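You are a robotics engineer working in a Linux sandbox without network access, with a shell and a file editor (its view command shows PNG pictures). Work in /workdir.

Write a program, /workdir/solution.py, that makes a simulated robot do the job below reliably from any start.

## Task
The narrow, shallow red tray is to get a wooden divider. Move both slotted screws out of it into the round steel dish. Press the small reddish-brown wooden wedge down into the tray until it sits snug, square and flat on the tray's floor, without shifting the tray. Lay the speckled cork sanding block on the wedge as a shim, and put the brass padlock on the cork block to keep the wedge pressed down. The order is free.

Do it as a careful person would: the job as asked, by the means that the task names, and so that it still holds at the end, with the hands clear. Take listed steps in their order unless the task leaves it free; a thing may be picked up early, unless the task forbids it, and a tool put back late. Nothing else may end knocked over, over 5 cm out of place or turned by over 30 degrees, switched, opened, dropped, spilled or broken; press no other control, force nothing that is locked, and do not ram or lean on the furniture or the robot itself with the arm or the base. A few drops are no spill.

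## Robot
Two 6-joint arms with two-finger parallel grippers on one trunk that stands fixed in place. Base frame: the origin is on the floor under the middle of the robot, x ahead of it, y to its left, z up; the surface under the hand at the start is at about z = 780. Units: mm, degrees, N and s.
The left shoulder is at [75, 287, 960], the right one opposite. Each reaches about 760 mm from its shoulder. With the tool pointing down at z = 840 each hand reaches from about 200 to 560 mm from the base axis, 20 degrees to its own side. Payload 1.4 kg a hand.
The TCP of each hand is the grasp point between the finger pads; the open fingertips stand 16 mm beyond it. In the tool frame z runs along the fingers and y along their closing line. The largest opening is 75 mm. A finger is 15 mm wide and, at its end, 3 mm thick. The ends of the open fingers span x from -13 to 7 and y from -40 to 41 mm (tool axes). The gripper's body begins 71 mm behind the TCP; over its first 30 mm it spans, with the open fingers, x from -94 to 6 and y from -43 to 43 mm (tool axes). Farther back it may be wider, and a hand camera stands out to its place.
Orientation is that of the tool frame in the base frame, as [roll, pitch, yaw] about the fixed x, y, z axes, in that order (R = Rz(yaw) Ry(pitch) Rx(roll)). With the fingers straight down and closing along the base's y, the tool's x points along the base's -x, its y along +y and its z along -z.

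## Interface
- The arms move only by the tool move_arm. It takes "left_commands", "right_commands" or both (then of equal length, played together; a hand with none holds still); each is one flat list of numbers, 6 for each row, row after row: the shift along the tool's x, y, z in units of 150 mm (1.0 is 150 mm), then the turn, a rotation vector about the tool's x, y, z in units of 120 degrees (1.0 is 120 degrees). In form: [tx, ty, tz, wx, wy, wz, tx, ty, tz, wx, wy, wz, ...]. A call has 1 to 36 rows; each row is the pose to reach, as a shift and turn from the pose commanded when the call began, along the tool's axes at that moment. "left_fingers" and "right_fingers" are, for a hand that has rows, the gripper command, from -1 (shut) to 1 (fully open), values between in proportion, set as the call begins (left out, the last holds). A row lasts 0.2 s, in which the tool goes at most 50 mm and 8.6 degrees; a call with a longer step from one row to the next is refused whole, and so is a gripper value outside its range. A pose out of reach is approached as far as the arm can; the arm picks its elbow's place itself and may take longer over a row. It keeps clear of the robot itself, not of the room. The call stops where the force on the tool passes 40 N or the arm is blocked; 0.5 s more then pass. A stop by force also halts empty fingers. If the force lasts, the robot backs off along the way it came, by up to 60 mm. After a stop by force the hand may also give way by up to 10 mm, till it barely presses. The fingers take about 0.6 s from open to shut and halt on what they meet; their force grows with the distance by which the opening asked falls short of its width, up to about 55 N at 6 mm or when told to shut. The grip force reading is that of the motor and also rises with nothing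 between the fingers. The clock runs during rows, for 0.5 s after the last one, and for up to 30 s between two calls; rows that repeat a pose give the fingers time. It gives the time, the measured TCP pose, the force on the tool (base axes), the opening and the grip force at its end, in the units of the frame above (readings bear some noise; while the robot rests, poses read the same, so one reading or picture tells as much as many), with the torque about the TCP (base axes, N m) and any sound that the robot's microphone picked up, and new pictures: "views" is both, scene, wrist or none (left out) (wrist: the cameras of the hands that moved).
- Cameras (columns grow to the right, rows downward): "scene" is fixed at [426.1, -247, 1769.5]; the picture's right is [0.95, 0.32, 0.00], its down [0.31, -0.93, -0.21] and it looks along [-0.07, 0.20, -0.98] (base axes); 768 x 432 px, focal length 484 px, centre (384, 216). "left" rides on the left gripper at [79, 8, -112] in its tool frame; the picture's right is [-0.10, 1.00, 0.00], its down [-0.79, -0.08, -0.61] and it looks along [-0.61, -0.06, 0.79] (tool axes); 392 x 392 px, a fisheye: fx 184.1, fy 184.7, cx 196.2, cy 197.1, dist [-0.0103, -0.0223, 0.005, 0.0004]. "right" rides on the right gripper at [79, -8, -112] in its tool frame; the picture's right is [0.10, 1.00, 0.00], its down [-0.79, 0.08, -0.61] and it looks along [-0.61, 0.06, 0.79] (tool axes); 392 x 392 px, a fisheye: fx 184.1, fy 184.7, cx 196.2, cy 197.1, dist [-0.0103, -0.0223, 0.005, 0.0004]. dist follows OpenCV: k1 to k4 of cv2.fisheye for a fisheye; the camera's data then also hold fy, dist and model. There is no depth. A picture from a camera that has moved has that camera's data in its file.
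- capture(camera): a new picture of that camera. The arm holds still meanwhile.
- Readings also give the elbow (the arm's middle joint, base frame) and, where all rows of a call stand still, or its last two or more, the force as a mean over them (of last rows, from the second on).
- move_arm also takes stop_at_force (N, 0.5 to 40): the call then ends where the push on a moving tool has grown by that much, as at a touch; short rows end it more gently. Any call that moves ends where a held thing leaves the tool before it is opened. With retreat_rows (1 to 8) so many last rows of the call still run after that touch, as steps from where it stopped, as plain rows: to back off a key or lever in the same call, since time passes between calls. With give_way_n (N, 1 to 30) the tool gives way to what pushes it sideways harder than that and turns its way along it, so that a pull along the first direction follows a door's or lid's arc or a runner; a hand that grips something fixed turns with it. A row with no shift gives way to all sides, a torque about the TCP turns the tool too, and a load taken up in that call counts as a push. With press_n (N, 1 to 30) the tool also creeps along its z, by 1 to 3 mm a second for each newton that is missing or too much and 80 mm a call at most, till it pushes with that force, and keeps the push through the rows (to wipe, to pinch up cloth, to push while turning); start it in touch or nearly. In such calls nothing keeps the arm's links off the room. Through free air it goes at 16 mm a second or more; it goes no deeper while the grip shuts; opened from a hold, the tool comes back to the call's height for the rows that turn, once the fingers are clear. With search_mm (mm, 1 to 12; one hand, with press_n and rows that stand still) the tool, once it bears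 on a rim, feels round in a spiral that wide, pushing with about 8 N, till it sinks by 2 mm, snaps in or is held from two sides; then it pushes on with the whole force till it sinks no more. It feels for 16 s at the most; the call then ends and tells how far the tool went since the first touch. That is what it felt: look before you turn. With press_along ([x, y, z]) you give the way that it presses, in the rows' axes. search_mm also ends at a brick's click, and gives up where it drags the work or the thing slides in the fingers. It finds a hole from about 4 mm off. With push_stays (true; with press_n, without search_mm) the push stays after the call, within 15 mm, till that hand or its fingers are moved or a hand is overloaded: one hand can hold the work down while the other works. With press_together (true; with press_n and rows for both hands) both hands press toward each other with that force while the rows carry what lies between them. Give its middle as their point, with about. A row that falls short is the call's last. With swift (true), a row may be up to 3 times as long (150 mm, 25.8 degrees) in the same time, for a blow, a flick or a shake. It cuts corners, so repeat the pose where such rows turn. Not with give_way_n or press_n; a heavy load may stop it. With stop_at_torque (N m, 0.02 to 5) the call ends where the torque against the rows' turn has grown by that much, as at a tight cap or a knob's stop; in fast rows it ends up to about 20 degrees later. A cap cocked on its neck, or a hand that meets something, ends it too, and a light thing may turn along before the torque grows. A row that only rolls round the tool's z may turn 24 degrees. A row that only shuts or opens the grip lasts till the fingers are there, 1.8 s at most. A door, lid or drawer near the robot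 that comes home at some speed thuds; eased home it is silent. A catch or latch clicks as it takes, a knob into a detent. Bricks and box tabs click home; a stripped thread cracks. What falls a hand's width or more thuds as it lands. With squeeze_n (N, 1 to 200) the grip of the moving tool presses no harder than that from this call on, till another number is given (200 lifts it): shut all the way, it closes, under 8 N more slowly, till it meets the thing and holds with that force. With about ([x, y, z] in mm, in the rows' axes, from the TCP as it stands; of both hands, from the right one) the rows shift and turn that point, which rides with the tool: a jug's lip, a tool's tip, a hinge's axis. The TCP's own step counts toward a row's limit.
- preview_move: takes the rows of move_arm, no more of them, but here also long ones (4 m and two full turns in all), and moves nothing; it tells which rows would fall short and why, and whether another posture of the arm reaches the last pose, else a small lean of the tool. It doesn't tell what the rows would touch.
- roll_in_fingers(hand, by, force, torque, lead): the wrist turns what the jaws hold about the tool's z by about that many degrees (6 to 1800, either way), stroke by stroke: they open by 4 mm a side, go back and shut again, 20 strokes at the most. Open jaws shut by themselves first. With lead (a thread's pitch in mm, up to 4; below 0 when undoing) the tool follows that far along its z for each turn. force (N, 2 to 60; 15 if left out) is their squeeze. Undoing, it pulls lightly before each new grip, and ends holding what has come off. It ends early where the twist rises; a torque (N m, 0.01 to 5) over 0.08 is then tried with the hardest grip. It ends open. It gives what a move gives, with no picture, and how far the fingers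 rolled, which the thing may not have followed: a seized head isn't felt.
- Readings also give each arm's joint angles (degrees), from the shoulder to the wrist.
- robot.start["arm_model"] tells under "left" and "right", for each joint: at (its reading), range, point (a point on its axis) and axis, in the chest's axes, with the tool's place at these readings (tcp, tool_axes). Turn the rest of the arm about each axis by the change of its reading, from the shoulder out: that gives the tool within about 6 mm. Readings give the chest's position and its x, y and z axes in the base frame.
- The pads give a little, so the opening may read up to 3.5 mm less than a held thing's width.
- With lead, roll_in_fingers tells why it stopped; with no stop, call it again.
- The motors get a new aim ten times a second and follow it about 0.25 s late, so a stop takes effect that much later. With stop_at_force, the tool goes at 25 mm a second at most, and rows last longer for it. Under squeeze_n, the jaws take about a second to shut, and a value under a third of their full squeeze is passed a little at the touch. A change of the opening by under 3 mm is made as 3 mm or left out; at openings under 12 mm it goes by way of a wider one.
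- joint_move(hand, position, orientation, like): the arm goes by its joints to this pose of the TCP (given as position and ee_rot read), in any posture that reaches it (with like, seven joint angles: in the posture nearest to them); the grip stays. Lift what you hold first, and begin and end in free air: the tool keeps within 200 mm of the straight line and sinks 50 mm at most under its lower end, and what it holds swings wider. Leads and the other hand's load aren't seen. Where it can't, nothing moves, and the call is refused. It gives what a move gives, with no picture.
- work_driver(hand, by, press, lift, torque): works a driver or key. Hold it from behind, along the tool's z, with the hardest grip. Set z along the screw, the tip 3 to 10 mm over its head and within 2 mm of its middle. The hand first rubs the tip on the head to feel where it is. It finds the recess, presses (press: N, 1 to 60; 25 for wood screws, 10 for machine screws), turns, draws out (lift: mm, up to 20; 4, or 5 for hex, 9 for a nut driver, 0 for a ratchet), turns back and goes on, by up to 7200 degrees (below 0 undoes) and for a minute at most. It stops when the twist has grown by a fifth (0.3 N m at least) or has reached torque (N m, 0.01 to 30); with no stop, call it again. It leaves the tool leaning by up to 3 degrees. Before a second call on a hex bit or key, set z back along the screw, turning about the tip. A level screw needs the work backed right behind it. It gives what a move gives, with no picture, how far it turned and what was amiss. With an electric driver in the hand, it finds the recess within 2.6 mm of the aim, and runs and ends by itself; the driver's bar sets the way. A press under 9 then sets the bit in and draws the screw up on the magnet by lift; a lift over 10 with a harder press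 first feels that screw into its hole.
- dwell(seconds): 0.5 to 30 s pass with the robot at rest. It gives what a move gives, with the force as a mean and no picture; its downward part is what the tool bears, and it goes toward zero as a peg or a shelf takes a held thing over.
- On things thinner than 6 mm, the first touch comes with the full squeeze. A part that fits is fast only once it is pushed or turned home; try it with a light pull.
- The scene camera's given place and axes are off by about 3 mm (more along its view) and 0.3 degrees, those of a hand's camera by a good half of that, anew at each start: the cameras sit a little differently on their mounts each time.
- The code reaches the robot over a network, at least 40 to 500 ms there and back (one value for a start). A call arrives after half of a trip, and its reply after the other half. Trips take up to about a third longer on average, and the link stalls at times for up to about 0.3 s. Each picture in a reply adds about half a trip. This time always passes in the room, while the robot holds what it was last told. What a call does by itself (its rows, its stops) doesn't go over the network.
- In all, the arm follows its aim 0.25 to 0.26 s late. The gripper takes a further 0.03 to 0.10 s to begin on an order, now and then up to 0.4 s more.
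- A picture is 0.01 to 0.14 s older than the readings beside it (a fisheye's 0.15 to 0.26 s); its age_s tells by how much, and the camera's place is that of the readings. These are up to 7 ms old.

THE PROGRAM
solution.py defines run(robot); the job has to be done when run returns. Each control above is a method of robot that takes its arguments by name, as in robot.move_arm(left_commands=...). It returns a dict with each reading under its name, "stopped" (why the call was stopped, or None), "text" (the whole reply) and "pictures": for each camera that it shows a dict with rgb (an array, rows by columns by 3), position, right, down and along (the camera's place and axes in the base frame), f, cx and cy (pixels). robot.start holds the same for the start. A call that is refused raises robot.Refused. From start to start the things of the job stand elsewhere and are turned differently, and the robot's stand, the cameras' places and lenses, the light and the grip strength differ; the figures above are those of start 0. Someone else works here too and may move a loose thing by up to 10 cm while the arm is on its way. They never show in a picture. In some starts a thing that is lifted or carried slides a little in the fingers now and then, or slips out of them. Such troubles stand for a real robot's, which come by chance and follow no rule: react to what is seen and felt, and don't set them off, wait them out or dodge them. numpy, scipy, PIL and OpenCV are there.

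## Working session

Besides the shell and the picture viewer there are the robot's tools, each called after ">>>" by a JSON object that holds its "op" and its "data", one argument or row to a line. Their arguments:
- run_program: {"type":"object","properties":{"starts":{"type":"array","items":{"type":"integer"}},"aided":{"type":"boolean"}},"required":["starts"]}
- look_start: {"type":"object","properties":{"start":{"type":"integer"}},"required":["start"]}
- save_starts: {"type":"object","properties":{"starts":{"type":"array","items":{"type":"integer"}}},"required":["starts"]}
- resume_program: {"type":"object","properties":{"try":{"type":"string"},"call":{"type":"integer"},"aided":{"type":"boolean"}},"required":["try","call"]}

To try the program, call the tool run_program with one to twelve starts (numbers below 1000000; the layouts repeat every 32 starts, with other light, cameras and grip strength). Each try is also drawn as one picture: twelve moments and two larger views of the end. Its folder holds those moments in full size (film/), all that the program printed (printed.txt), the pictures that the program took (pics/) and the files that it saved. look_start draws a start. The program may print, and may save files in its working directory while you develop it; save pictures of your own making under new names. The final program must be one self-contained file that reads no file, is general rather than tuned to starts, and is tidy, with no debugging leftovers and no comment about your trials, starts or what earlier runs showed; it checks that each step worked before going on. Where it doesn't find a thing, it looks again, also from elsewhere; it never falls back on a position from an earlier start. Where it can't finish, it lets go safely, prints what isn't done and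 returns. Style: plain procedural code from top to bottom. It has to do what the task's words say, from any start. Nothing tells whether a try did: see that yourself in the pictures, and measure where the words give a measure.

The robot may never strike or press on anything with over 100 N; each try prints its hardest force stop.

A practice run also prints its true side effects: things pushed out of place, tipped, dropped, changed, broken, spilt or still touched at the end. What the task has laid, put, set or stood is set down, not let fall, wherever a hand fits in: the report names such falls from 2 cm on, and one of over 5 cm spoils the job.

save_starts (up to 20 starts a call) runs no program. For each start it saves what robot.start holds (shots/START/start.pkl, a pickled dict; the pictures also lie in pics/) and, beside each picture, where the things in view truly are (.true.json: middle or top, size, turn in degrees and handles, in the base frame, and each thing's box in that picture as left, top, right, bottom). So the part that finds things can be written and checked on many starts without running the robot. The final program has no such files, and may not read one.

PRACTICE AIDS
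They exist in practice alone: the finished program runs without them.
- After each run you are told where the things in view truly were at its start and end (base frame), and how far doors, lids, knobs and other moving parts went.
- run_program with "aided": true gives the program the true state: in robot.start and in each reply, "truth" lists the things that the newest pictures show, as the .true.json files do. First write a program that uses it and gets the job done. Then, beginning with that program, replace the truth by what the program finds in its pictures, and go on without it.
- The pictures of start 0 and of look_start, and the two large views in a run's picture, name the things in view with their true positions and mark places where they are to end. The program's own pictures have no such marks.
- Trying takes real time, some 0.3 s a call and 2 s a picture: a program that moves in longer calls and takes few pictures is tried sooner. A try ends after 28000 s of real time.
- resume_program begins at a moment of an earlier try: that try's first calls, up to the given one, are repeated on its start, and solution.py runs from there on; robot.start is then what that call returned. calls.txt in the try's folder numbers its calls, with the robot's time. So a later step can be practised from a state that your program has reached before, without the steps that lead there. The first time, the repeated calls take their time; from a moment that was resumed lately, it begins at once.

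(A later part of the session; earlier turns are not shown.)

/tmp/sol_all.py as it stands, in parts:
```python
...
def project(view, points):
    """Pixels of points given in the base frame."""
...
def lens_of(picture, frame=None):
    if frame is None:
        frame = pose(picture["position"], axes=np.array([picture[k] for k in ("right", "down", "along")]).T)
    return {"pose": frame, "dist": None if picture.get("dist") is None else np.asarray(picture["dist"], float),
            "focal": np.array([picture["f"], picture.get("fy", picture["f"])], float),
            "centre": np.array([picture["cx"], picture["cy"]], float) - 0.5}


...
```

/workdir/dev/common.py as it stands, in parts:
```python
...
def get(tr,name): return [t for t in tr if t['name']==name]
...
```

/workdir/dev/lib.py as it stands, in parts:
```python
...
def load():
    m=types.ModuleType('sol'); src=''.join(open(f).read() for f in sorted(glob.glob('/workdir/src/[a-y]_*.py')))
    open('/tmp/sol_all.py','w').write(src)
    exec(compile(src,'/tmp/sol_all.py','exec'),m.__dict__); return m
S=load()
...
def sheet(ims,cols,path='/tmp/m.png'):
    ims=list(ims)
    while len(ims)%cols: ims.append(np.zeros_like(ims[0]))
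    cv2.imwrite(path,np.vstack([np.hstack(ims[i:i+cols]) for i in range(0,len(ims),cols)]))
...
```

>>> {"op": "run_program", "data": {
  "starts": [200,201,202,203,204,205,206,207,208,209,210,211]
}}

```text
start 200: the program ran to its end; ended at 208 s after 74 calls; force stops 0; side effects: none; picture: runs/036_start200/film.png
truly, at the start (base frame, mm): slotted screw middle [530.0, -170.0, 791.0], turned -136.0 degrees; steel dish middle [501.0, 62.0, 790.0], turned 5.0 degrees; slotted screw middle [498.0, -202.0, 791.0], turned -136.0 degrees; wood offcut middle [396.0, -67.0, 789.0], turned -102.0 degrees; screw tray top [516.0, -184.0, 784.0], turned -136.0 degrees; sanding block middle [490.0, -325.0, 795.0], turned -20.0 degrees; padlock middle [391.0, 93.0, 787.0], turned 139.0 degrees; red screw tray middle [516.0, -184.0, 786.0], turned -136.0 degrees; stay nut middle [489.0, 79.0, 788.0], turned 30.0 degrees; stay nut middle [492.0, 43.0, 788.0], turned 55.0 degrees; stay nut middle [522.0, 64.0, 788.0], turned 5.0 degrees; middle bench drawer middle [440.0, 10.0, 650.0], slid to 0.0 (shut 0.0, open 328.0); hardwood block middle [640.0, -435.0, 805.0], turned -177.0 degrees; right bench drawer middle [440.0, -484.0, 650.0], slid to 0.0 (shut 0.0, open 328.0)
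truly, at the end (base frame, mm): slotted screw middle [498.0, 54.0, 791.0], turned -112.0 degrees; steel dish middle [501.0, 62.0, 790.0], turned 5.0 degrees; slotted screw middle [488.0, 66.0, 788.0], turned 103.0 degrees; wood offcut middle [514.0, -187.0, 793.0], turned -47.0 degrees; screw tray top [516.0, -184.0, 784.0], turned -136.0 degrees; sanding block middle [513.0, -184.0, 817.0], turned 44.0 degrees; padlock middle [506.0, -188.0, 839.0], turned 134.0 degrees; right bench drawer middle [440.0, -484.0, 650.0], slid to 0.0 (shut 0.0, open 328.0); left bench drawer middle [441.0, 503.0, 650.0], slid to 0.0 (shut 0.0, open 328.0); red screw tray middle [516.0, -184.0, 786.0], turned -136.0 degrees; hardwood block middle [640.0, -435.0, 805.0], turned -177.0 degrees; punch middle [660.0, -535.0, 791.0], turned -3.0 degrees
truly, parts that move: middle bench drawer slides from 0 (shut) to 328 (open) mm: 0 at the start, 0 to 0 on the way, 0 at the end; right bench drawer slides from 0 (shut) to 328 (open) mm: 0 at the start, 0 to 0 on the way, 0 at the end; left bench drawer slides from 0 (shut) to 328 (open) mm: 0 at the start, 0 to 0 on the way, 0 at the end; near latch rod of the blue locker door slides from 0 (shut) to 16 (open) mm: 0 at the start, 0 to 0 on the way, 0 at the end; latch spindle of the blue locker door turns from 0 (shut) to 60 (open) degrees: 0 at the start, 0 to 0 on the way, 0 at the end
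The job is done.

start 201: the program ran to its end; ended at 285 s after 97 calls; force stops 0; side effects: none; picture: runs/036_start201/film.png
truly, at the start (base frame, mm): steel dish middle [530.0, 148.0, 790.0], turned 10.0 degrees; wood offcut middle [387.0, -79.0, 789.0], turned 73.0 degrees; screw tray top [502.0, -58.0, 784.0], turned -18.0 degrees; sanding block middle [402.0, -198.0, 795.0], turned -125.0 degrees; padlock middle [415.0, 121.0, 787.0], turned 65.0 degrees; stay nut middle [516.0, 164.0, 788.0], turned 35.0 degrees; stay nut middle [523.0, 128.0, 788.0], turned 60.0 degrees; red screw tray middle [502.0, -58.0, 786.0], turned -18.0 degrees; stay nut middle [551.0, 151.0, 788.0], turned 10.0 degrees; middle bench drawer middle [440.0, 110.0, 650.0], slid to 0.0 (shut 0.0, open 328.0); hardwood block middle [640.0, -335.0, 805.0], turned -177.0 degrees; right bench drawer middle [440.0, -384.0, 650.0], slid to 0.0 (shut 0.0, open 328.0)
truly, at the end (base frame, mm): steel dish middle [530.0, 148.0, 790.0], turned 10.0 degrees; wood offcut middle [500.0, -60.0, 793.0], turned 73.0 degrees; screw tray top [502.0, -58.0, 784.0], turned -18.0 degrees; sanding block middle [501.0, -64.0, 817.0], turned 163.0 degrees; padlock middle [490.0, -61.0, 839.0], turned 73.0 degrees; right bench drawer middle [440.0, -384.0, 650.0], slid to 0.0 (shut 0.0, open 328.0); left bench drawer middle [441.0, 603.0, 650.0], slid to 0.0 (shut 0.0, open 328.0); punch middle [660.0, -435.0, 791.0], turned -3.0 degrees; stay nut middle [516.0, 164.0, 788.0], turned 35.0 degrees; hardwood block middle [640.0, -335.0, 805.0], turned -177.0 degrees
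truly, parts that move: middle bench drawer slides from 0 (shut) to 328 (open) mm: 0 at the start, 0 to 0 on the way, 0 at the end; right bench drawer slides from 0 (shut) to 328 (open) mm: 0 at the start, 0 to 0 on the way, 0 at the end; left bench drawer slides from 0 (shut) to 328 (open) mm: 0 at the start, 0 to 0 on the way, 0 at the end; near latch rod of the blue locker door slides from 0 (shut) to 16 (open) mm: 0 at the start, 0 to 0 on the way, 0 at the end; latch spindle of the blue locker door turns from 0 (shut) to 60 (open) degrees: 0 at the start, 0 to 0 on the way, 0 at the end
The job is done.

start 202: the program ran to its end; ended at 216 s after 79 calls; force stops 0; side effects: none; picture: runs/036_start202/film.png
truly, at the start (base frame, mm): slotted screw middle [452.0, -92.0, 791.0], turned -10.0 degrees; steel dish middle [433.0, 39.0, 790.0], turned -78.0 degrees; slotted screw middle [497.0, -100.0, 791.0], turned -10.0 degrees; wood offcut middle [455.0, -203.0, 789.0], turned -55.0 degrees; screw tray top [472.0, -95.0, 784.0], turned -10.0 degrees; sanding block middle [342.0, -295.0, 795.0], turned -64.0 degrees; padlock middle [294.0, -33.0, 787.0], turned 180.0 degrees; stay nut middle [413.0, 45.0, 788.0], turned -28.0 degrees; stay nut middle [437.0, 18.0, 788.0], turned -78.0 degrees; stay nut middle [449.0, 53.0, 788.0], turned -53.0 degrees; red screw tray middle [472.0, -95.0, 786.0], turned -10.0 degrees; middle bench drawer middle [390.0, 10.0, 650.0], slid to 0.0 (shut 0.0, open 328.0); hardwood block middle [590.0, -435.0, 805.0], turned -177.0 degrees; right bench drawer middle [390.0, -483.0, 650.0], slid to 0.0 (shut 0.0, open 328.0); punch middle [610.0, -535.0, 791.0], turned -3.0 degrees; near latch rod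 of the blue locker door middle [612.0, 212.0, 793.0], slid to 0.0 (shut 0.0, open 16.0)
truly, at the end (base frame, mm): slotted screw middle [429.0, 29.0, 787.0], turned -64.0 degrees; steel dish middle [433.0, 39.0, 790.0], turned -78.0 degrees; slotted screw middle [429.0, 41.0, 791.0], turned 5.0 degrees; wood offcut middle [468.0, -95.0, 793.0], turned -100.0 degrees; screw tray top [472.0, -95.0, 784.0], turned -10.0 degrees; sanding block middle [471.0, -93.0, 817.0], turned -11.0 degrees; padlock middle [467.0, -100.0, 839.0], turned 170.0 degrees; right bench drawer middle [390.0, -483.0, 650.0], slid to 0.0 (shut 0.0, open 328.0); left bench drawer middle [391.0, 503.0, 650.0], slid to 0.0 (shut 0.0, open 328.0); hardwood block middle [590.0, -435.0, 805.0], turned -177.0 degrees; punch middle [610.0, -535.0, 791.0], turned -3.0 degrees; red screw tray middle [472.0, -95.0, 786.0], turned -10.0 degrees; blue lock cover middle [660.0, 525.0, 798.0], turned -88.0 degrees
truly, parts that move: middle bench drawer slides from 0 (shut) to 328 (open) mm: 0 at the start, 0 to 0 on the way, 0 at the end; right bench drawer slides from 0 (shut) to 328 (open) mm: 0 at the start, 0 to 0 on the way, 0 at the end; near latch rod of the blue locker door slides from 0 (shut) to 16 (open) mm: 0 at the start, 0 to 0 on the way, 0 at the end; left bench drawer slides from 0 (shut) to 328 (open) mm: 0 at the start, 0 to 0 on the way, 0 at the end; latch spindle of the blue locker door turns from 0 (shut) to 60 (open) degrees: 0 at the start, 0 to 0 on the way, 0 at the end
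The job is done.

start 203: the program ran to its end; ended at 284 s after 94 calls; force stops 0; side effects: none; picture: runs/036_start203/film.png
truly, at the start (base frame, mm): slotted screw middle [603.0, 38.0, 791.0], turned -105.0 degrees; steel dish middle [647.0, 168.0, 790.0], turned 5.0 degrees; slotted screw middle [592.0, -5.0, 791.0], turned -105.0 degrees; wood offcut middle [496.0, -20.0, 789.0], turned -53.0 degrees; screw tray top [598.0, 19.0, 784.0], turned -105.0 degrees; sanding block middle [519.0, -193.0, 795.0], turned 4.0 degrees; padlock middle [538.0, 212.0, 787.0], turned -5.0 degrees; red screw tray middle [598.0, 19.0, 786.0], turned -105.0 degrees; stay nut middle [638.0, 149.0, 788.0], turned 55.0 degrees; stay nut middle [635.0, 185.0, 788.0], turned 30.0 degrees; stay nut middle [668.0, 170.0, 788.0], turned 5.0 degrees; middle bench drawer middle [590.0, 110.0, 650.0], slid to 0.0 (shut 0.0, open 328.0)
truly, at the end (base frame, mm): slotted screw middle [643.0, 174.0, 791.0], turned -90.0 degrees; steel dish middle [647.0, 168.0, 790.0], turned 5.0 degrees; slotted screw middle [633.0, 167.0, 791.0], turned -90.0 degrees; wood offcut middle [600.0, 18.0, 793.0], turned -15.0 degrees; screw tray top [599.0, 19.0, 784.0], turned -105.0 degrees; sanding block middle [600.0, 20.0, 817.0], turned 30.0 degrees; padlock middle [587.0, 24.0, 839.0], turned 76.0 degrees
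truly, parts that move: middle bench drawer slides from 0 (shut) to 328 (open) mm: 0 at the start, 0 to 0 on the way, 0 at the end; near latch rod of the blue locker door slides from 0 (shut) to 16 (open) mm: 0 at the start, 0 to 0 on the way, 0 at the end; right bench drawer slides from 0 (shut) to 328 (open) mm: 0 at the start, 0 to 0 on the way, 0 at the end; latch spindle of the blue locker door turns from 0 (shut) to 60 (open) degrees: 0 at the start, 0 to 0 on the way, 0 at the end; left bench drawer slides from 0 (shut) to 328 (open) mm: 0 at the start, 0 to 0 on the way, 0 at the end
The job is done.

start 204: the program ran to its end; ended at 250 s after 86 calls; force stops 0; side effects: none; picture: runs/036_start204/film.png
truly, at the start (base frame, mm): steel dish middle [519.0, 175.0, 790.0], turned 105.0 degrees; wood offcut middle [450.0, -101.0, 789.0], turned -165.0 degrees; screw tray top [556.0, -61.0, 784.0], turned -75.0 degrees; sanding block middle [444.0, -307.0, 795.0], turned -174.0 degrees; padlock middle [396.0, 45.0, 787.0], turned -82.0 degrees; stay nut middle [504.0, 160.0, 788.0], turned 130.0 degrees; stay nut middle [514.0, 195.0, 788.0], turned 105.0 degrees; red screw tray middle [556.0, -61.0, 786.0], turned -75.0 degrees; stay nut middle [539.0, 169.0, 788.0], turned 155.0 degrees; middle bench drawer middle [490.0, 10.0, 650.0], slid to 0.0 (shut 0.0, open 328.0)
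truly, at the end (base frame, mm): steel dish middle [519.0, 175.0, 790.0], turned 105.0 degrees; wood offcut middle [553.0, -63.0, 793.0], turned -162.0 degrees; screw tray top [555.0, -62.0, 784.0], turned -75.0 degrees; sanding block middle [557.0, -62.0, 817.0], turned -165.0 degrees; padlock middle [559.0, -62.0, 839.0], turned -76.0 degrees; right bench drawer middle [490.0, -484.0, 650.0], slid to 0.0 (shut 0.0, open 328.0); stay nut middle [514.0, 195.0, 788.0], turned 105.0 degrees; left bench drawer middle [491.0, 503.0, 650.0], slid to 0.0 (shut 0.0, open 328.0); stay nut middle [504.0, 160.0, 788.0], turned 130.0 degrees; stay nut middle [539.0, 169.0, 788.0], turned 155.0 degrees
truly, parts that move: middle bench drawer slides from 0 (shut) to 328 (open) mm: 0 at the start, 0 to 0 on the way, 0 at the end; left bench drawer slides from 0 (shut) to 328 (open) mm: 0 at the start, 0 to 0 on the way, 0 at the end; right bench drawer slides from 0 (shut) to 328 (open) mm: 0 at the start, 0 to 0 on the way, 0 at the end; near latch rod of the blue locker door slides from 0 (shut) to 16 (open) mm: 0 at the start, 0 to 0 on the way, 0 at the end; latch spindle of the blue locker door turns from 0 (shut) to 60 (open) degrees: 0 at the start, 0 to 0 on the way, 0 at the end
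The job is done.

start 205: the program ran to its end; ended at 334 s after 114 calls; force stops 0; side effects: none; picture: runs/036_start205/film.png
truly, at the start (base frame, mm): slotted screw middle [620.0, -50.0, 791.0], turned 180.0 degrees; steel dish middle [634.0, 73.0, 790.0], turned 102.0 degrees; slotted screw middle [575.0, -50.0, 791.0], turned 180.0 degrees; wood offcut middle [478.0, -167.0, 789.0], turned 63.0 degrees; screw tray top [600.0, -50.0, 784.0], turned 180.0 degrees; sanding block middle [601.0, -154.0, 795.0], turned -168.0 degrees; padlock middle [493.0, 164.0, 787.0], turned -7.0 degrees; red screw tray middle [600.0, -50.0, 786.0], turned 180.0 degrees; stay nut middle [619.0, 59.0, 788.0], turned 127.0 degrees; stay nut middle [630.0, 93.0, 788.0], turned 102.0 degrees
truly, at the end (base frame, mm): slotted screw middle [634.0, 68.0, 787.0], turned 106.0 degrees; steel dish middle [634.0, 73.0, 790.0], turned 102.0 degrees; slotted screw middle [621.0, 74.0, 791.0], turned -165.0 degrees; wood offcut middle [601.0, -49.0, 793.0], turned 91.0 degrees; screw tray top [600.0, -50.0, 784.0], turned 180.0 degrees; sanding block middle [603.0, -53.0, 817.0], turned 180.0 degrees; padlock middle [607.0, -52.0, 839.0], turned -90.0 degrees; right bench drawer middle [540.0, -434.0, 650.0], slid to 0.0 (shut 0.0, open 328.0); left bench drawer middle [541.0, 553.0, 650.0], slid to 0.0 (shut 0.0, open 328.0)
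truly, parts that move: right bench drawer slides from 0 (shut) to 328 (open) mm: 0 at the start, 0 to 0 on the way, 0 at the end; middle bench drawer slides from 0 (shut) to 328 (open) mm: 0 at the start, 0 to 0 on the way, 0 at the end; near latch rod of the blue locker door slides from 0 (shut) to 16 (open) mm: 0 at the start, 0 to 0 on the way, 0 at the end; latch spindle of the blue locker door turns from 0 (shut) to 60 (open) degrees: 0 at the start, 0 to 0 on the way, 0 at the end; left bench drawer slides from 0 (shut) to 328 (open) mm: 0 at the start, 0 to 0 on the way, 0 at the end
The job is done.

start 206: the program ran to its end; ended at 216 s after 79 calls; force stops 0; side effects: none; picture: runs/036_start206/film.png
truly, at the start (base frame, mm): slotted screw middle [521.0, -143.0, 791.0], turned 45.0 degrees; steel dish middle [535.0, 37.0, 790.0], turned 95.0 degrees; slotted screw middle [553.0, -112.0, 791.0], turned 45.0 degrees; wood offcut middle [352.0, -197.0, 789.0], turned -4.0 degrees; screw tray top [535.0, -129.0, 784.0], turned 45.0 degrees; sanding block middle [383.0, -312.0, 795.0], turned -59.0 degrees; padlock middle [325.0, 34.0, 787.0], turned 28.0 degrees; stay nut middle [518.0, 25.0, 788.0], turned 120.0 degrees; red screw tray middle [535.0, -129.0, 786.0], turned 45.0 degrees; stay nut middle [533.0, 58.0, 788.0], turned 95.0 degrees; stay nut middle [554.0, 28.0, 788.0], turned 145.0 degrees; middle bench drawer middle [440.0, 10.0, 650.0], slid to 0.0 (shut 0.0, open 328.0); hardwood block middle [640.0, -435.0, 805.0], turned -177.0 degrees; right bench drawer middle [440.0, -484.0, 650.0], slid to 0.0 (shut 0.0, open 328.0)
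truly, at the end (base frame, mm): slotted screw middle [526.0, 35.0, 791.0], turned 65.0 degrees; steel dish middle [535.0, 37.0, 790.0], turned 95.0 degrees; slotted screw middle [539.0, 31.0, 791.0], turned 60.0 degrees; wood offcut middle [536.0, -130.0, 793.0], turned -45.0 degrees; screw tray top [535.0, -129.0, 784.0], turned 45.0 degrees; sanding block middle [534.0, -127.0, 817.0], turned 45.0 degrees; padlock middle [536.0, -125.0, 839.0], turned -44.0 degrees; right bench drawer middle [440.0, -484.0, 650.0], slid to 0.0 (shut 0.0, open 328.0); left bench drawer middle [441.0, 503.0, 650.0], slid to 0.0 (shut 0.0, open 328.0); hardwood block middle [640.0, -435.0, 805.0], turned -177.0 degrees; punch middle [660.0, -535.0, 791.0], turned -3.0 degrees
truly, parts that move: middle bench drawer slides from 0 (shut) to 328 (open) mm: 0 at the start, 0 to 0 on the way, 0 at the end; right bench drawer slides from 0 (shut) to 328 (open) mm: 0 at the start, 0 to 0 on the way, 0 at the end; left bench drawer slides from 0 (shut) to 328 (open) mm: 0 at the start, 0 to 0 on the way, 0 at the end; near latch rod of the blue locker door slides from 0 (shut) to 16 (open) mm: 0 at the start, 0 to 0 on the way, 0 at the end
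The job is done.

start 207: the program ran to its end; ended at 323 s after 93 calls; force stops 0; side effects: none; picture: runs/036_start207/film.png
truly, at the start (base frame, mm): steel dish middle [631.0, 277.0, 790.0], turned -104.0 degrees; wood offcut middle [474.0, -221.0, 789.0], turned -140.0 degrees; screw tray top [535.0, 69.0, 784.0], turned 15.0 degrees; sanding block middle [600.0, -227.0, 795.0], turned 106.0 degrees; padlock middle [471.0, 177.0, 787.0], turned -116.0 degrees; red screw tray middle [535.0, 69.0, 786.0], turned 15.0 degrees; stay nut middle [626.0, 256.0, 788.0], turned -104.0 degrees; stay nut middle [616.0, 291.0, 788.0], turned -54.0 degrees; stay nut middle [651.0, 283.0, 788.0], turned -79.0 degrees
truly, at the end (base frame, mm): steel dish middle [631.0, 277.0, 790.0], turned -104.0 degrees; wood offcut middle [536.0, 69.0, 793.0], turned -76.0 degrees; screw tray top [536.0, 69.0, 784.0], turned 15.0 degrees; sanding block middle [539.0, 73.0, 817.0], turned -166.0 degrees; padlock middle [537.0, 70.0, 839.0], turned -121.0 degrees; stay nut middle [616.0, 291.0, 788.0], turned -54.0 degrees
truly, parts that move: middle bench drawer slides from 0 (shut) to 328 (open) mm: 0 at the start, 0 to 0 on the way, 0 at the end; near latch rod of the blue locker door slides from 0 (shut) to 16 (open) mm: 0 at the start, 0 to 0 on the way, 0 at the end; latch spindle of the blue locker door turns from 0 (shut) to 60 (open) degrees: 0 at the start, 0 to 0 on the way, 0 at the end; left bench drawer slides from 0 (shut) to 328 (open) mm: 0 at the start, 0 to 0 on the way, 0 at the end; right bench drawer slides from 0 (shut) to 328 (open) mm: 0 at the start, 0 to 0 on the way, 0 at the end
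The job is done.

start 208: the program ran to its end; ended at 225 s after 82 calls; force stops 0; side effects: none; picture: runs/036_start208/film.png
truly, at the start (base frame, mm): steel dish middle [582.0, 231.0, 790.0], turned 66.0 degrees; wood offcut middle [440.0, -94.0, 789.0], turned 59.0 degrees; screw tray top [500.0, 80.0, 784.0], turned 172.0 degrees; sanding block middle [633.0, -116.0, 795.0], turned 46.0 degrees; padlock middle [443.0, 298.0, 787.0], turned 50.0 degrees; red screw tray middle [500.0, 80.0, 786.0], turned 172.0 degrees; stay nut middle [561.0, 228.0, 788.0], turned 91.0 degrees; stay nut middle [591.0, 250.0, 788.0], turned 66.0 degrees; stay nut middle [595.0, 214.0, 788.0], turned 116.0 degrees; middle bench drawer middle [540.0, 160.0, 650.0], slid to 0.0 (shut 0.0, open 328.0)
truly, at the end (base frame, mm): steel dish middle [582.0, 231.0, 790.0], turned 66.0 degrees; wood offcut middle [500.0, 79.0, 793.0], turned 82.0 degrees; screw tray top [500.0, 79.0, 784.0], turned 172.0 degrees; sanding block middle [498.0, 74.0, 817.0], turned 37.0 degrees; padlock middle [491.0, 75.0, 839.0], turned 82.0 degrees; stay nut middle [561.0, 228.0, 788.0], turned 91.0 degrees; stay nut middle [591.0, 250.0, 788.0], turned 66.0 degrees
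truly, parts that move: middle bench drawer slides from 0 (shut) to 328 (open) mm: 0 at the start, 0 to 0 on the way, 0 at the end; near latch rod of the blue locker door slides from 0 (shut) to 16 (open) mm: 0 at the start, 0 to 0 on the way, 0 at the end; latch spindle of the blue locker door turns from 0 (shut) to 60 (open) degrees: 0 at the start, 0 to 0 on the way, 0 at the end; right bench drawer slides from 0 (shut) to 328 (open) mm: 0 at the start, 0 to 0 on the way, 0 at the end; left bench drawer slides from 0 (shut) to 328 (open) mm: 0 at the start, 0 to 0 on the way, 0 at the end
The job is done.

start 209: the program ran to its end; ended at 247 s after 85 calls; force stops 0; side effects: none; picture: runs/036_start209/film.png
truly, at the start (base frame, mm): slotted screw middle [471.0, -31.0, 791.0], turned -36.0 degrees; steel dish middle [478.0, 116.0, 790.0], turned -11.0 degrees; slotted screw middle [507.0, -58.0, 791.0], turned -36.0 degrees; wood offcut middle [386.0, -235.0, 789.0], turned -4.0 degrees; screw tray top [487.0, -43.0, 784.0], turned -36.0 degrees; sanding block middle [454.0, -331.0, 795.0], turned 17.0 degrees; padlock middle [366.0, -38.0, 787.0], turned -85.0 degrees; stay nut middle [465.0, 100.0, 788.0], turned 39.0 degrees; stay nut middle [471.0, 136.0, 788.0], turned 14.0 degrees; stay nut middle [499.0, 112.0, 788.0], turned -11.0 degrees; red screw tray middle [487.0, -43.0, 786.0], turned -36.0 degrees; middle bench drawer middle [440.0, 10.0, 650.0], slid to 0.0 (shut 0.0, open 328.0)
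truly, at the end (base frame, mm): slotted screw middle [476.0, 109.0, 791.0], turned -23.0 degrees; steel dish middle [478.0, 116.0, 790.0], turned -11.0 degrees; wood offcut middle [488.0, -43.0, 793.0], turned 51.0 degrees; screw tray top [489.0, -42.0, 784.0], turned -36.0 degrees; sanding block middle [486.0, -47.0, 817.0], turned 54.0 degrees; padlock middle [490.0, -40.0, 839.0], turned -36.0 degrees; right bench drawer middle [440.0, -484.0, 650.0], slid to 0.0 (shut 0.0, open 328.0); left bench drawer middle [441.0, 503.0, 650.0], slid to 0.0 (shut 0.0, open 328.0); hardwood block middle [640.0, -435.0, 805.0], turned -177.0 degrees; stay nut middle [471.0, 136.0, 788.0], turned 14.0 degrees; punch middle [660.0, -535.0, 791.0], turned -3.0 degrees; stay nut middle [465.0, 100.0, 788.0], turned 39.0 degrees; stay nut middle [499.0, 112.0, 788.0], turned -11.0 degrees
truly, parts that move: middle bench drawer slides from 0 (shut) to 328 (open) mm: 0 at the start, 0 to 0 on the way, 0 at the end; left bench drawer slides from 0 (shut) to 328 (open) mm: 0 at the start, 0 to 0 on the way, 0 at the end; right bench drawer slides from 0 (shut) to 328 (open) mm: 0 at the start, 0 to 0 on the way, 0 at the end; near latch rod of the blue locker door slides from 0 (shut) to 16 (open) mm: 0 at the start, 0 to 0 on the way, 0 at the end; latch spindle of the blue locker door turns from 0 (shut) to 60 (open) degrees: 0 at the start, 0 to 0 on the way, 0 at the end
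The job is done.

start 210: the program ran to its end; ended at 324 s after 119 calls; force stops 0; side effects: none; picture: runs/036_start210/film.png
truly, at the start (base frame, mm): slotted screw middle [622.0, 30.0, 791.0], turned -156.0 degrees; steel dish middle [568.0, 170.0, 790.0], turned 9.0 degrees; slotted screw middle [581.0, 12.0, 791.0], turned -156.0 degrees; wood offcut middle [413.0, -80.0, 789.0], turned -77.0 degrees; screw tray top [604.0, 22.0, 784.0], turned -156.0 degrees; sanding block middle [577.0, -178.0, 795.0], turned 76.0 degrees; padlock middle [415.0, 137.0, 787.0], turned 137.0 degrees; stay nut middle [561.0, 150.0, 788.0], turned 59.0 degrees; stay nut middle [555.0, 186.0, 788.0], turned 34.0 degrees; stay nut middle [589.0, 173.0, 788.0], turned 9.0 degrees; red screw tray middle [604.0, 22.0, 786.0], turned -156.0 degrees; middle bench drawer middle [540.0, 160.0, 650.0], slid to 0.0 (shut 0.0, open 328.0)
truly, at the end (base frame, mm): slotted screw middle [562.0, 171.0, 787.0], turned -120.0 degrees; steel dish middle [568.0, 170.0, 790.0], turned 9.0 degrees; slotted screw middle [557.0, 166.0, 787.0], turned -97.0 degrees; wood offcut middle [605.0, 22.0, 793.0], turned -66.0 degrees; screw tray top [604.0, 21.0, 784.0], turned -156.0 degrees; sanding block middle [602.0, 23.0, 817.0], turned 22.0 degrees; padlock middle [597.0, 28.0, 839.0], turned 68.0 degrees; stay nut middle [555.0, 186.0, 788.0], turned 34.0 degrees; narrow cupboard door middle [355.0, -808.0, 748.0], turned to 86.0 degrees (shut 0.0, open 88.0)
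truly, parts that move: middle bench drawer slides from 0 (shut) to 328 (open) mm: 0 at the start, 0 to 0 on the way, 0 at the end; narrow cupboard door turns from 0 (shut) to 88 (open) degrees: 86 at the start, 86 to 86 on the way, 86 at the end; near latch rod of the blue locker door slides from 0 (shut) to 16 (open) mm: 0 at the start, 0 to 0 on the way, 0 at the end; right bench drawer slides from 0 (shut) to 328 (open) mm: 0 at the start, 0 to 0 on the way, 0 at the end; latch spindle of the blue locker door turns from 0 (shut) to 60 (open) degrees: 0 at the start, 0 to 0 on the way, 0 at the end
The job is done.

start 211: the program ran to its end; ended at 200 s after 72 calls; force stops 0; side effects: none; picture: runs/036_start211/film.png
truly, at the start (base frame, mm): steel dish middle [513.0, 24.0, 790.0], turned 151.0 degrees; wood offcut middle [350.0, -69.0, 789.0], turned -48.0 degrees; screw tray top [493.0, -150.0, 784.0], turned -79.0 degrees; sanding block middle [478.0, -307.0, 795.0], turned -70.0 degrees; padlock middle [373.0, 74.0, 787.0], turned 100.0 degrees; stay nut middle [495.0, 34.0, 788.0], turned 151.0 degrees; stay nut middle [513.0, 3.0, 788.0], turned 176.0 degrees; red screw tray middle [493.0, -150.0, 786.0], turned -79.0 degrees; stay nut middle [531.0, 35.0, 788.0], turned -159.0 degrees; middle bench drawer middle [440.0, 60.0, 650.0], slid to 0.0 (shut 0.0, open 328.0)
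truly, at the end (base frame, mm): steel dish middle [513.0, 24.0, 790.0], turned 151.0 degrees; slotted screw middle [514.0, 15.0, 790.0], turned -61.0 degrees; wood offcut middle [491.0, -152.0, 793.0], turned 11.0 degrees; screw tray top [493.0, -150.0, 784.0], turned -79.0 degrees; sanding block middle [488.0, -150.0, 817.0], turned 10.0 degrees; padlock middle [482.0, -153.0, 839.0], turned 102.0 degrees; right bench drawer middle [440.0, -434.0, 650.0], slid to 0.0 (shut 0.0, open 328.0); left bench drawer middle [441.0, 553.0, 650.0], slid to 0.0 (shut 0.0, open 328.0); punch middle [660.0, -485.0, 791.0], turned -3.0 degrees; hardwood block middle [640.0, -385.0, 805.0], turned -177.0 degrees; red screw tray middle [493.0, -150.0, 786.0], turned -79.0 degrees
truly, parts that move: middle bench drawer slides from 0 (shut) to 328 (open) mm: 0 at the start, 0 to 0 on the way, 0 at the end; left bench drawer slides from 0 (shut) to 328 (open) mm: 0 at the start, 0 to 0 on the way, 0 at the end; right bench drawer slides from 0 (shut) to 328 (open) mm: 0 at the start, 0 to 0 on the way, 0 at the end; near latch rod of the blue locker door slides from 0 (shut) to 16 (open) mm: 0 at the start, 0 to 0 on the way, 0 at the end
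The job is done.
```

```bash
cd /workdir/dev; cp ../solution.py /tmp/final_036.py; rm -rf /tmp/src_036; cp -r ../src /tmp/src_036; cat t_dish.py; python t_dish.py 036 185
```

```text
from lib import *
import os
# last close wrist view of the dish in each start of an unaided run
ims=[]
for d in sorted(glob.glob(f'../runs/{sys.argv[1]}_*'),key=lambda d:int(d.split('start')[1])):
    s=int(d.split('start')[1]); f=glob.glob(f'../shots/{s%32}/**/*scene*.true.json',recursive=True)[0]
    tr=json.load(open(f)); tr=tr if isinstance(tr,list) else tr.get('things',tr)
    P=np.array([t for t in tr if t['name']=='steel dish'][0]['centre'],float)
    cands=[]
    for j in sorted(glob.glob(d+'/pics/*.json')):
        c=json.load(open(j))
        if not c.get('dist'): continue
        v=S.lens_of(c); px=S.project(v,P); w=v['pose'][:3,3]-P; dist=np.linalg.norm(w)
        if np.linalg.norm(px-196)<150 and px[1]<200 and w[2]/dist>0.55 and dist<float(sys.argv[2]): cands.append((j,px,dist))
    j,px,dist=cands[-1]; im=cv2.imread(j[:-4]+'png'); r=int(184*62/dist)
    im=cv2.copyMakeBorder(im,200,200,200,200,0); x,y=(px+200).astype(int)
    im=cv2.resize(im[y-r:y+r,x-r:x+r],(300,300),interpolation=cv2.INTER_CUBIC)
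    cv2.putText(im,f'{s} pic {os.path.basename(j)[:3]}',(2,16),0,.55,(0,255,255),1); ims.append(im)
sheet(ims,4)
```

View /tmp/m.png

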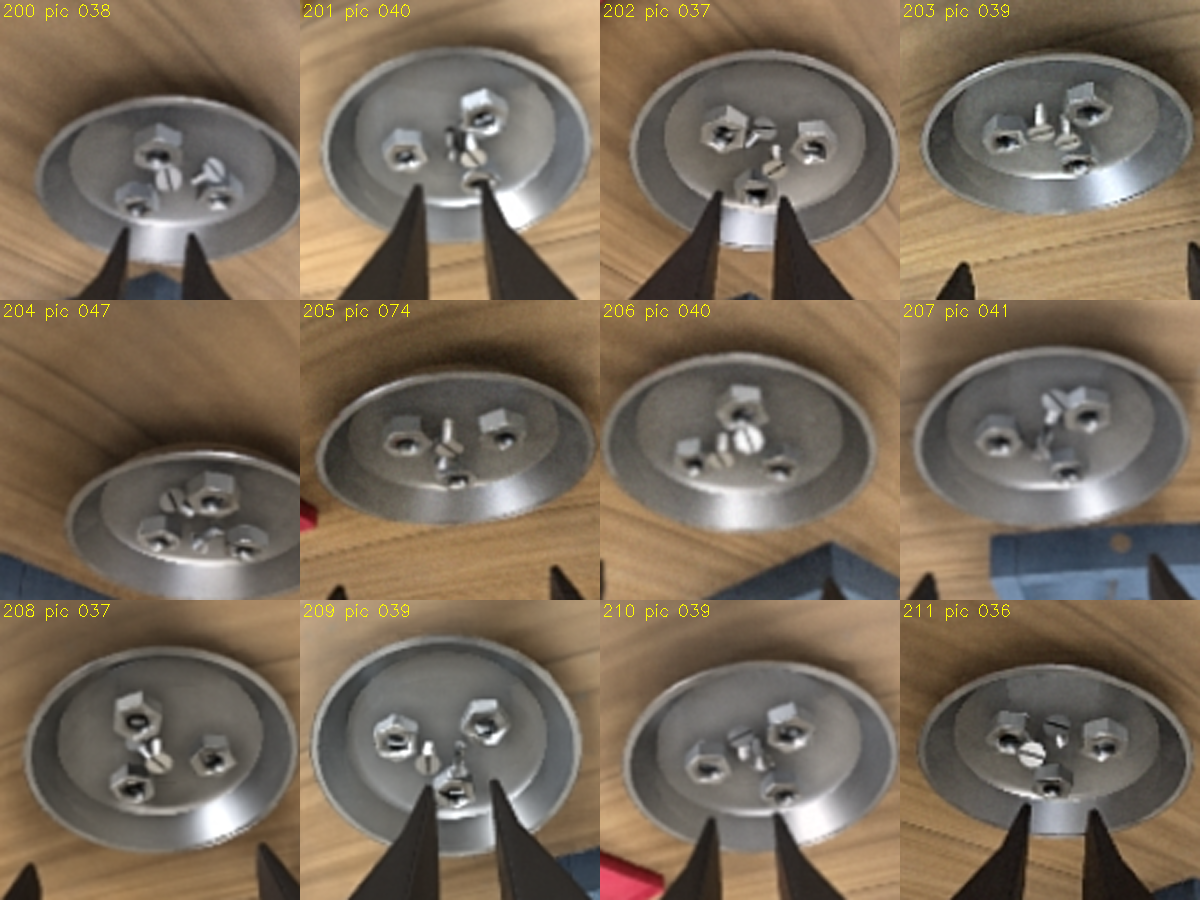

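```bash
cd /workdir/dev; cat > t_dish2.py <<'EOF'
from lib import *
import os
ims=[]
for s in map(int,sys.argv[2:]):
    d=glob.glob(f'../runs/{sys.argv[1]}_start{s}')[0]
    f=glob.glob(f'../shots/{s%32}/**/*scene*.true.json',recursive=True)[0]
    tr=json.load(open(f)); tr=tr if isinstance(tr,list) else tr.get('things',tr)
    P=np.array([t for t in tr if t['name']=='steel dish'][0]['centre'],float)
    cands=[]
    for j in sorted(glob.glob(d+'/pics/*.json')):
        c=json.load(open(j))
        if not c.get('dist'): continue
        v=S.lens_of(c); px=S.project(v,P); w=v['pose'][:3,3]-P; dist=np.linalg.norm(w)
        if np.linalg.norm(px-196)<160 and px[1]<230 and w[2]/dist>0.5 and dist<230: cands.append((j,px,dist))
    for j,px,dist in cands[-4:]:
        im=cv2.imread(j[:-4]+'png'); r=int(184*40/dist)
        im=cv2.copyMakeBorder(im,200,200,200,200,0); x,y=(px+200).astype(int)
        im=cv2.resize(im[y-r:y+r,x-r:x+r],(360,360),interpolation=cv2.INTER_CUBIC)
        cv2.putText(im,f'{s} pic {os.path.basename(j)[:3]}',(2,16),0,.55,(0,255,255),1); ims.append(im)
sheet(ims,4)
EOF
python t_dish2.py 036 201 207 208
```

```text
(no output)
```

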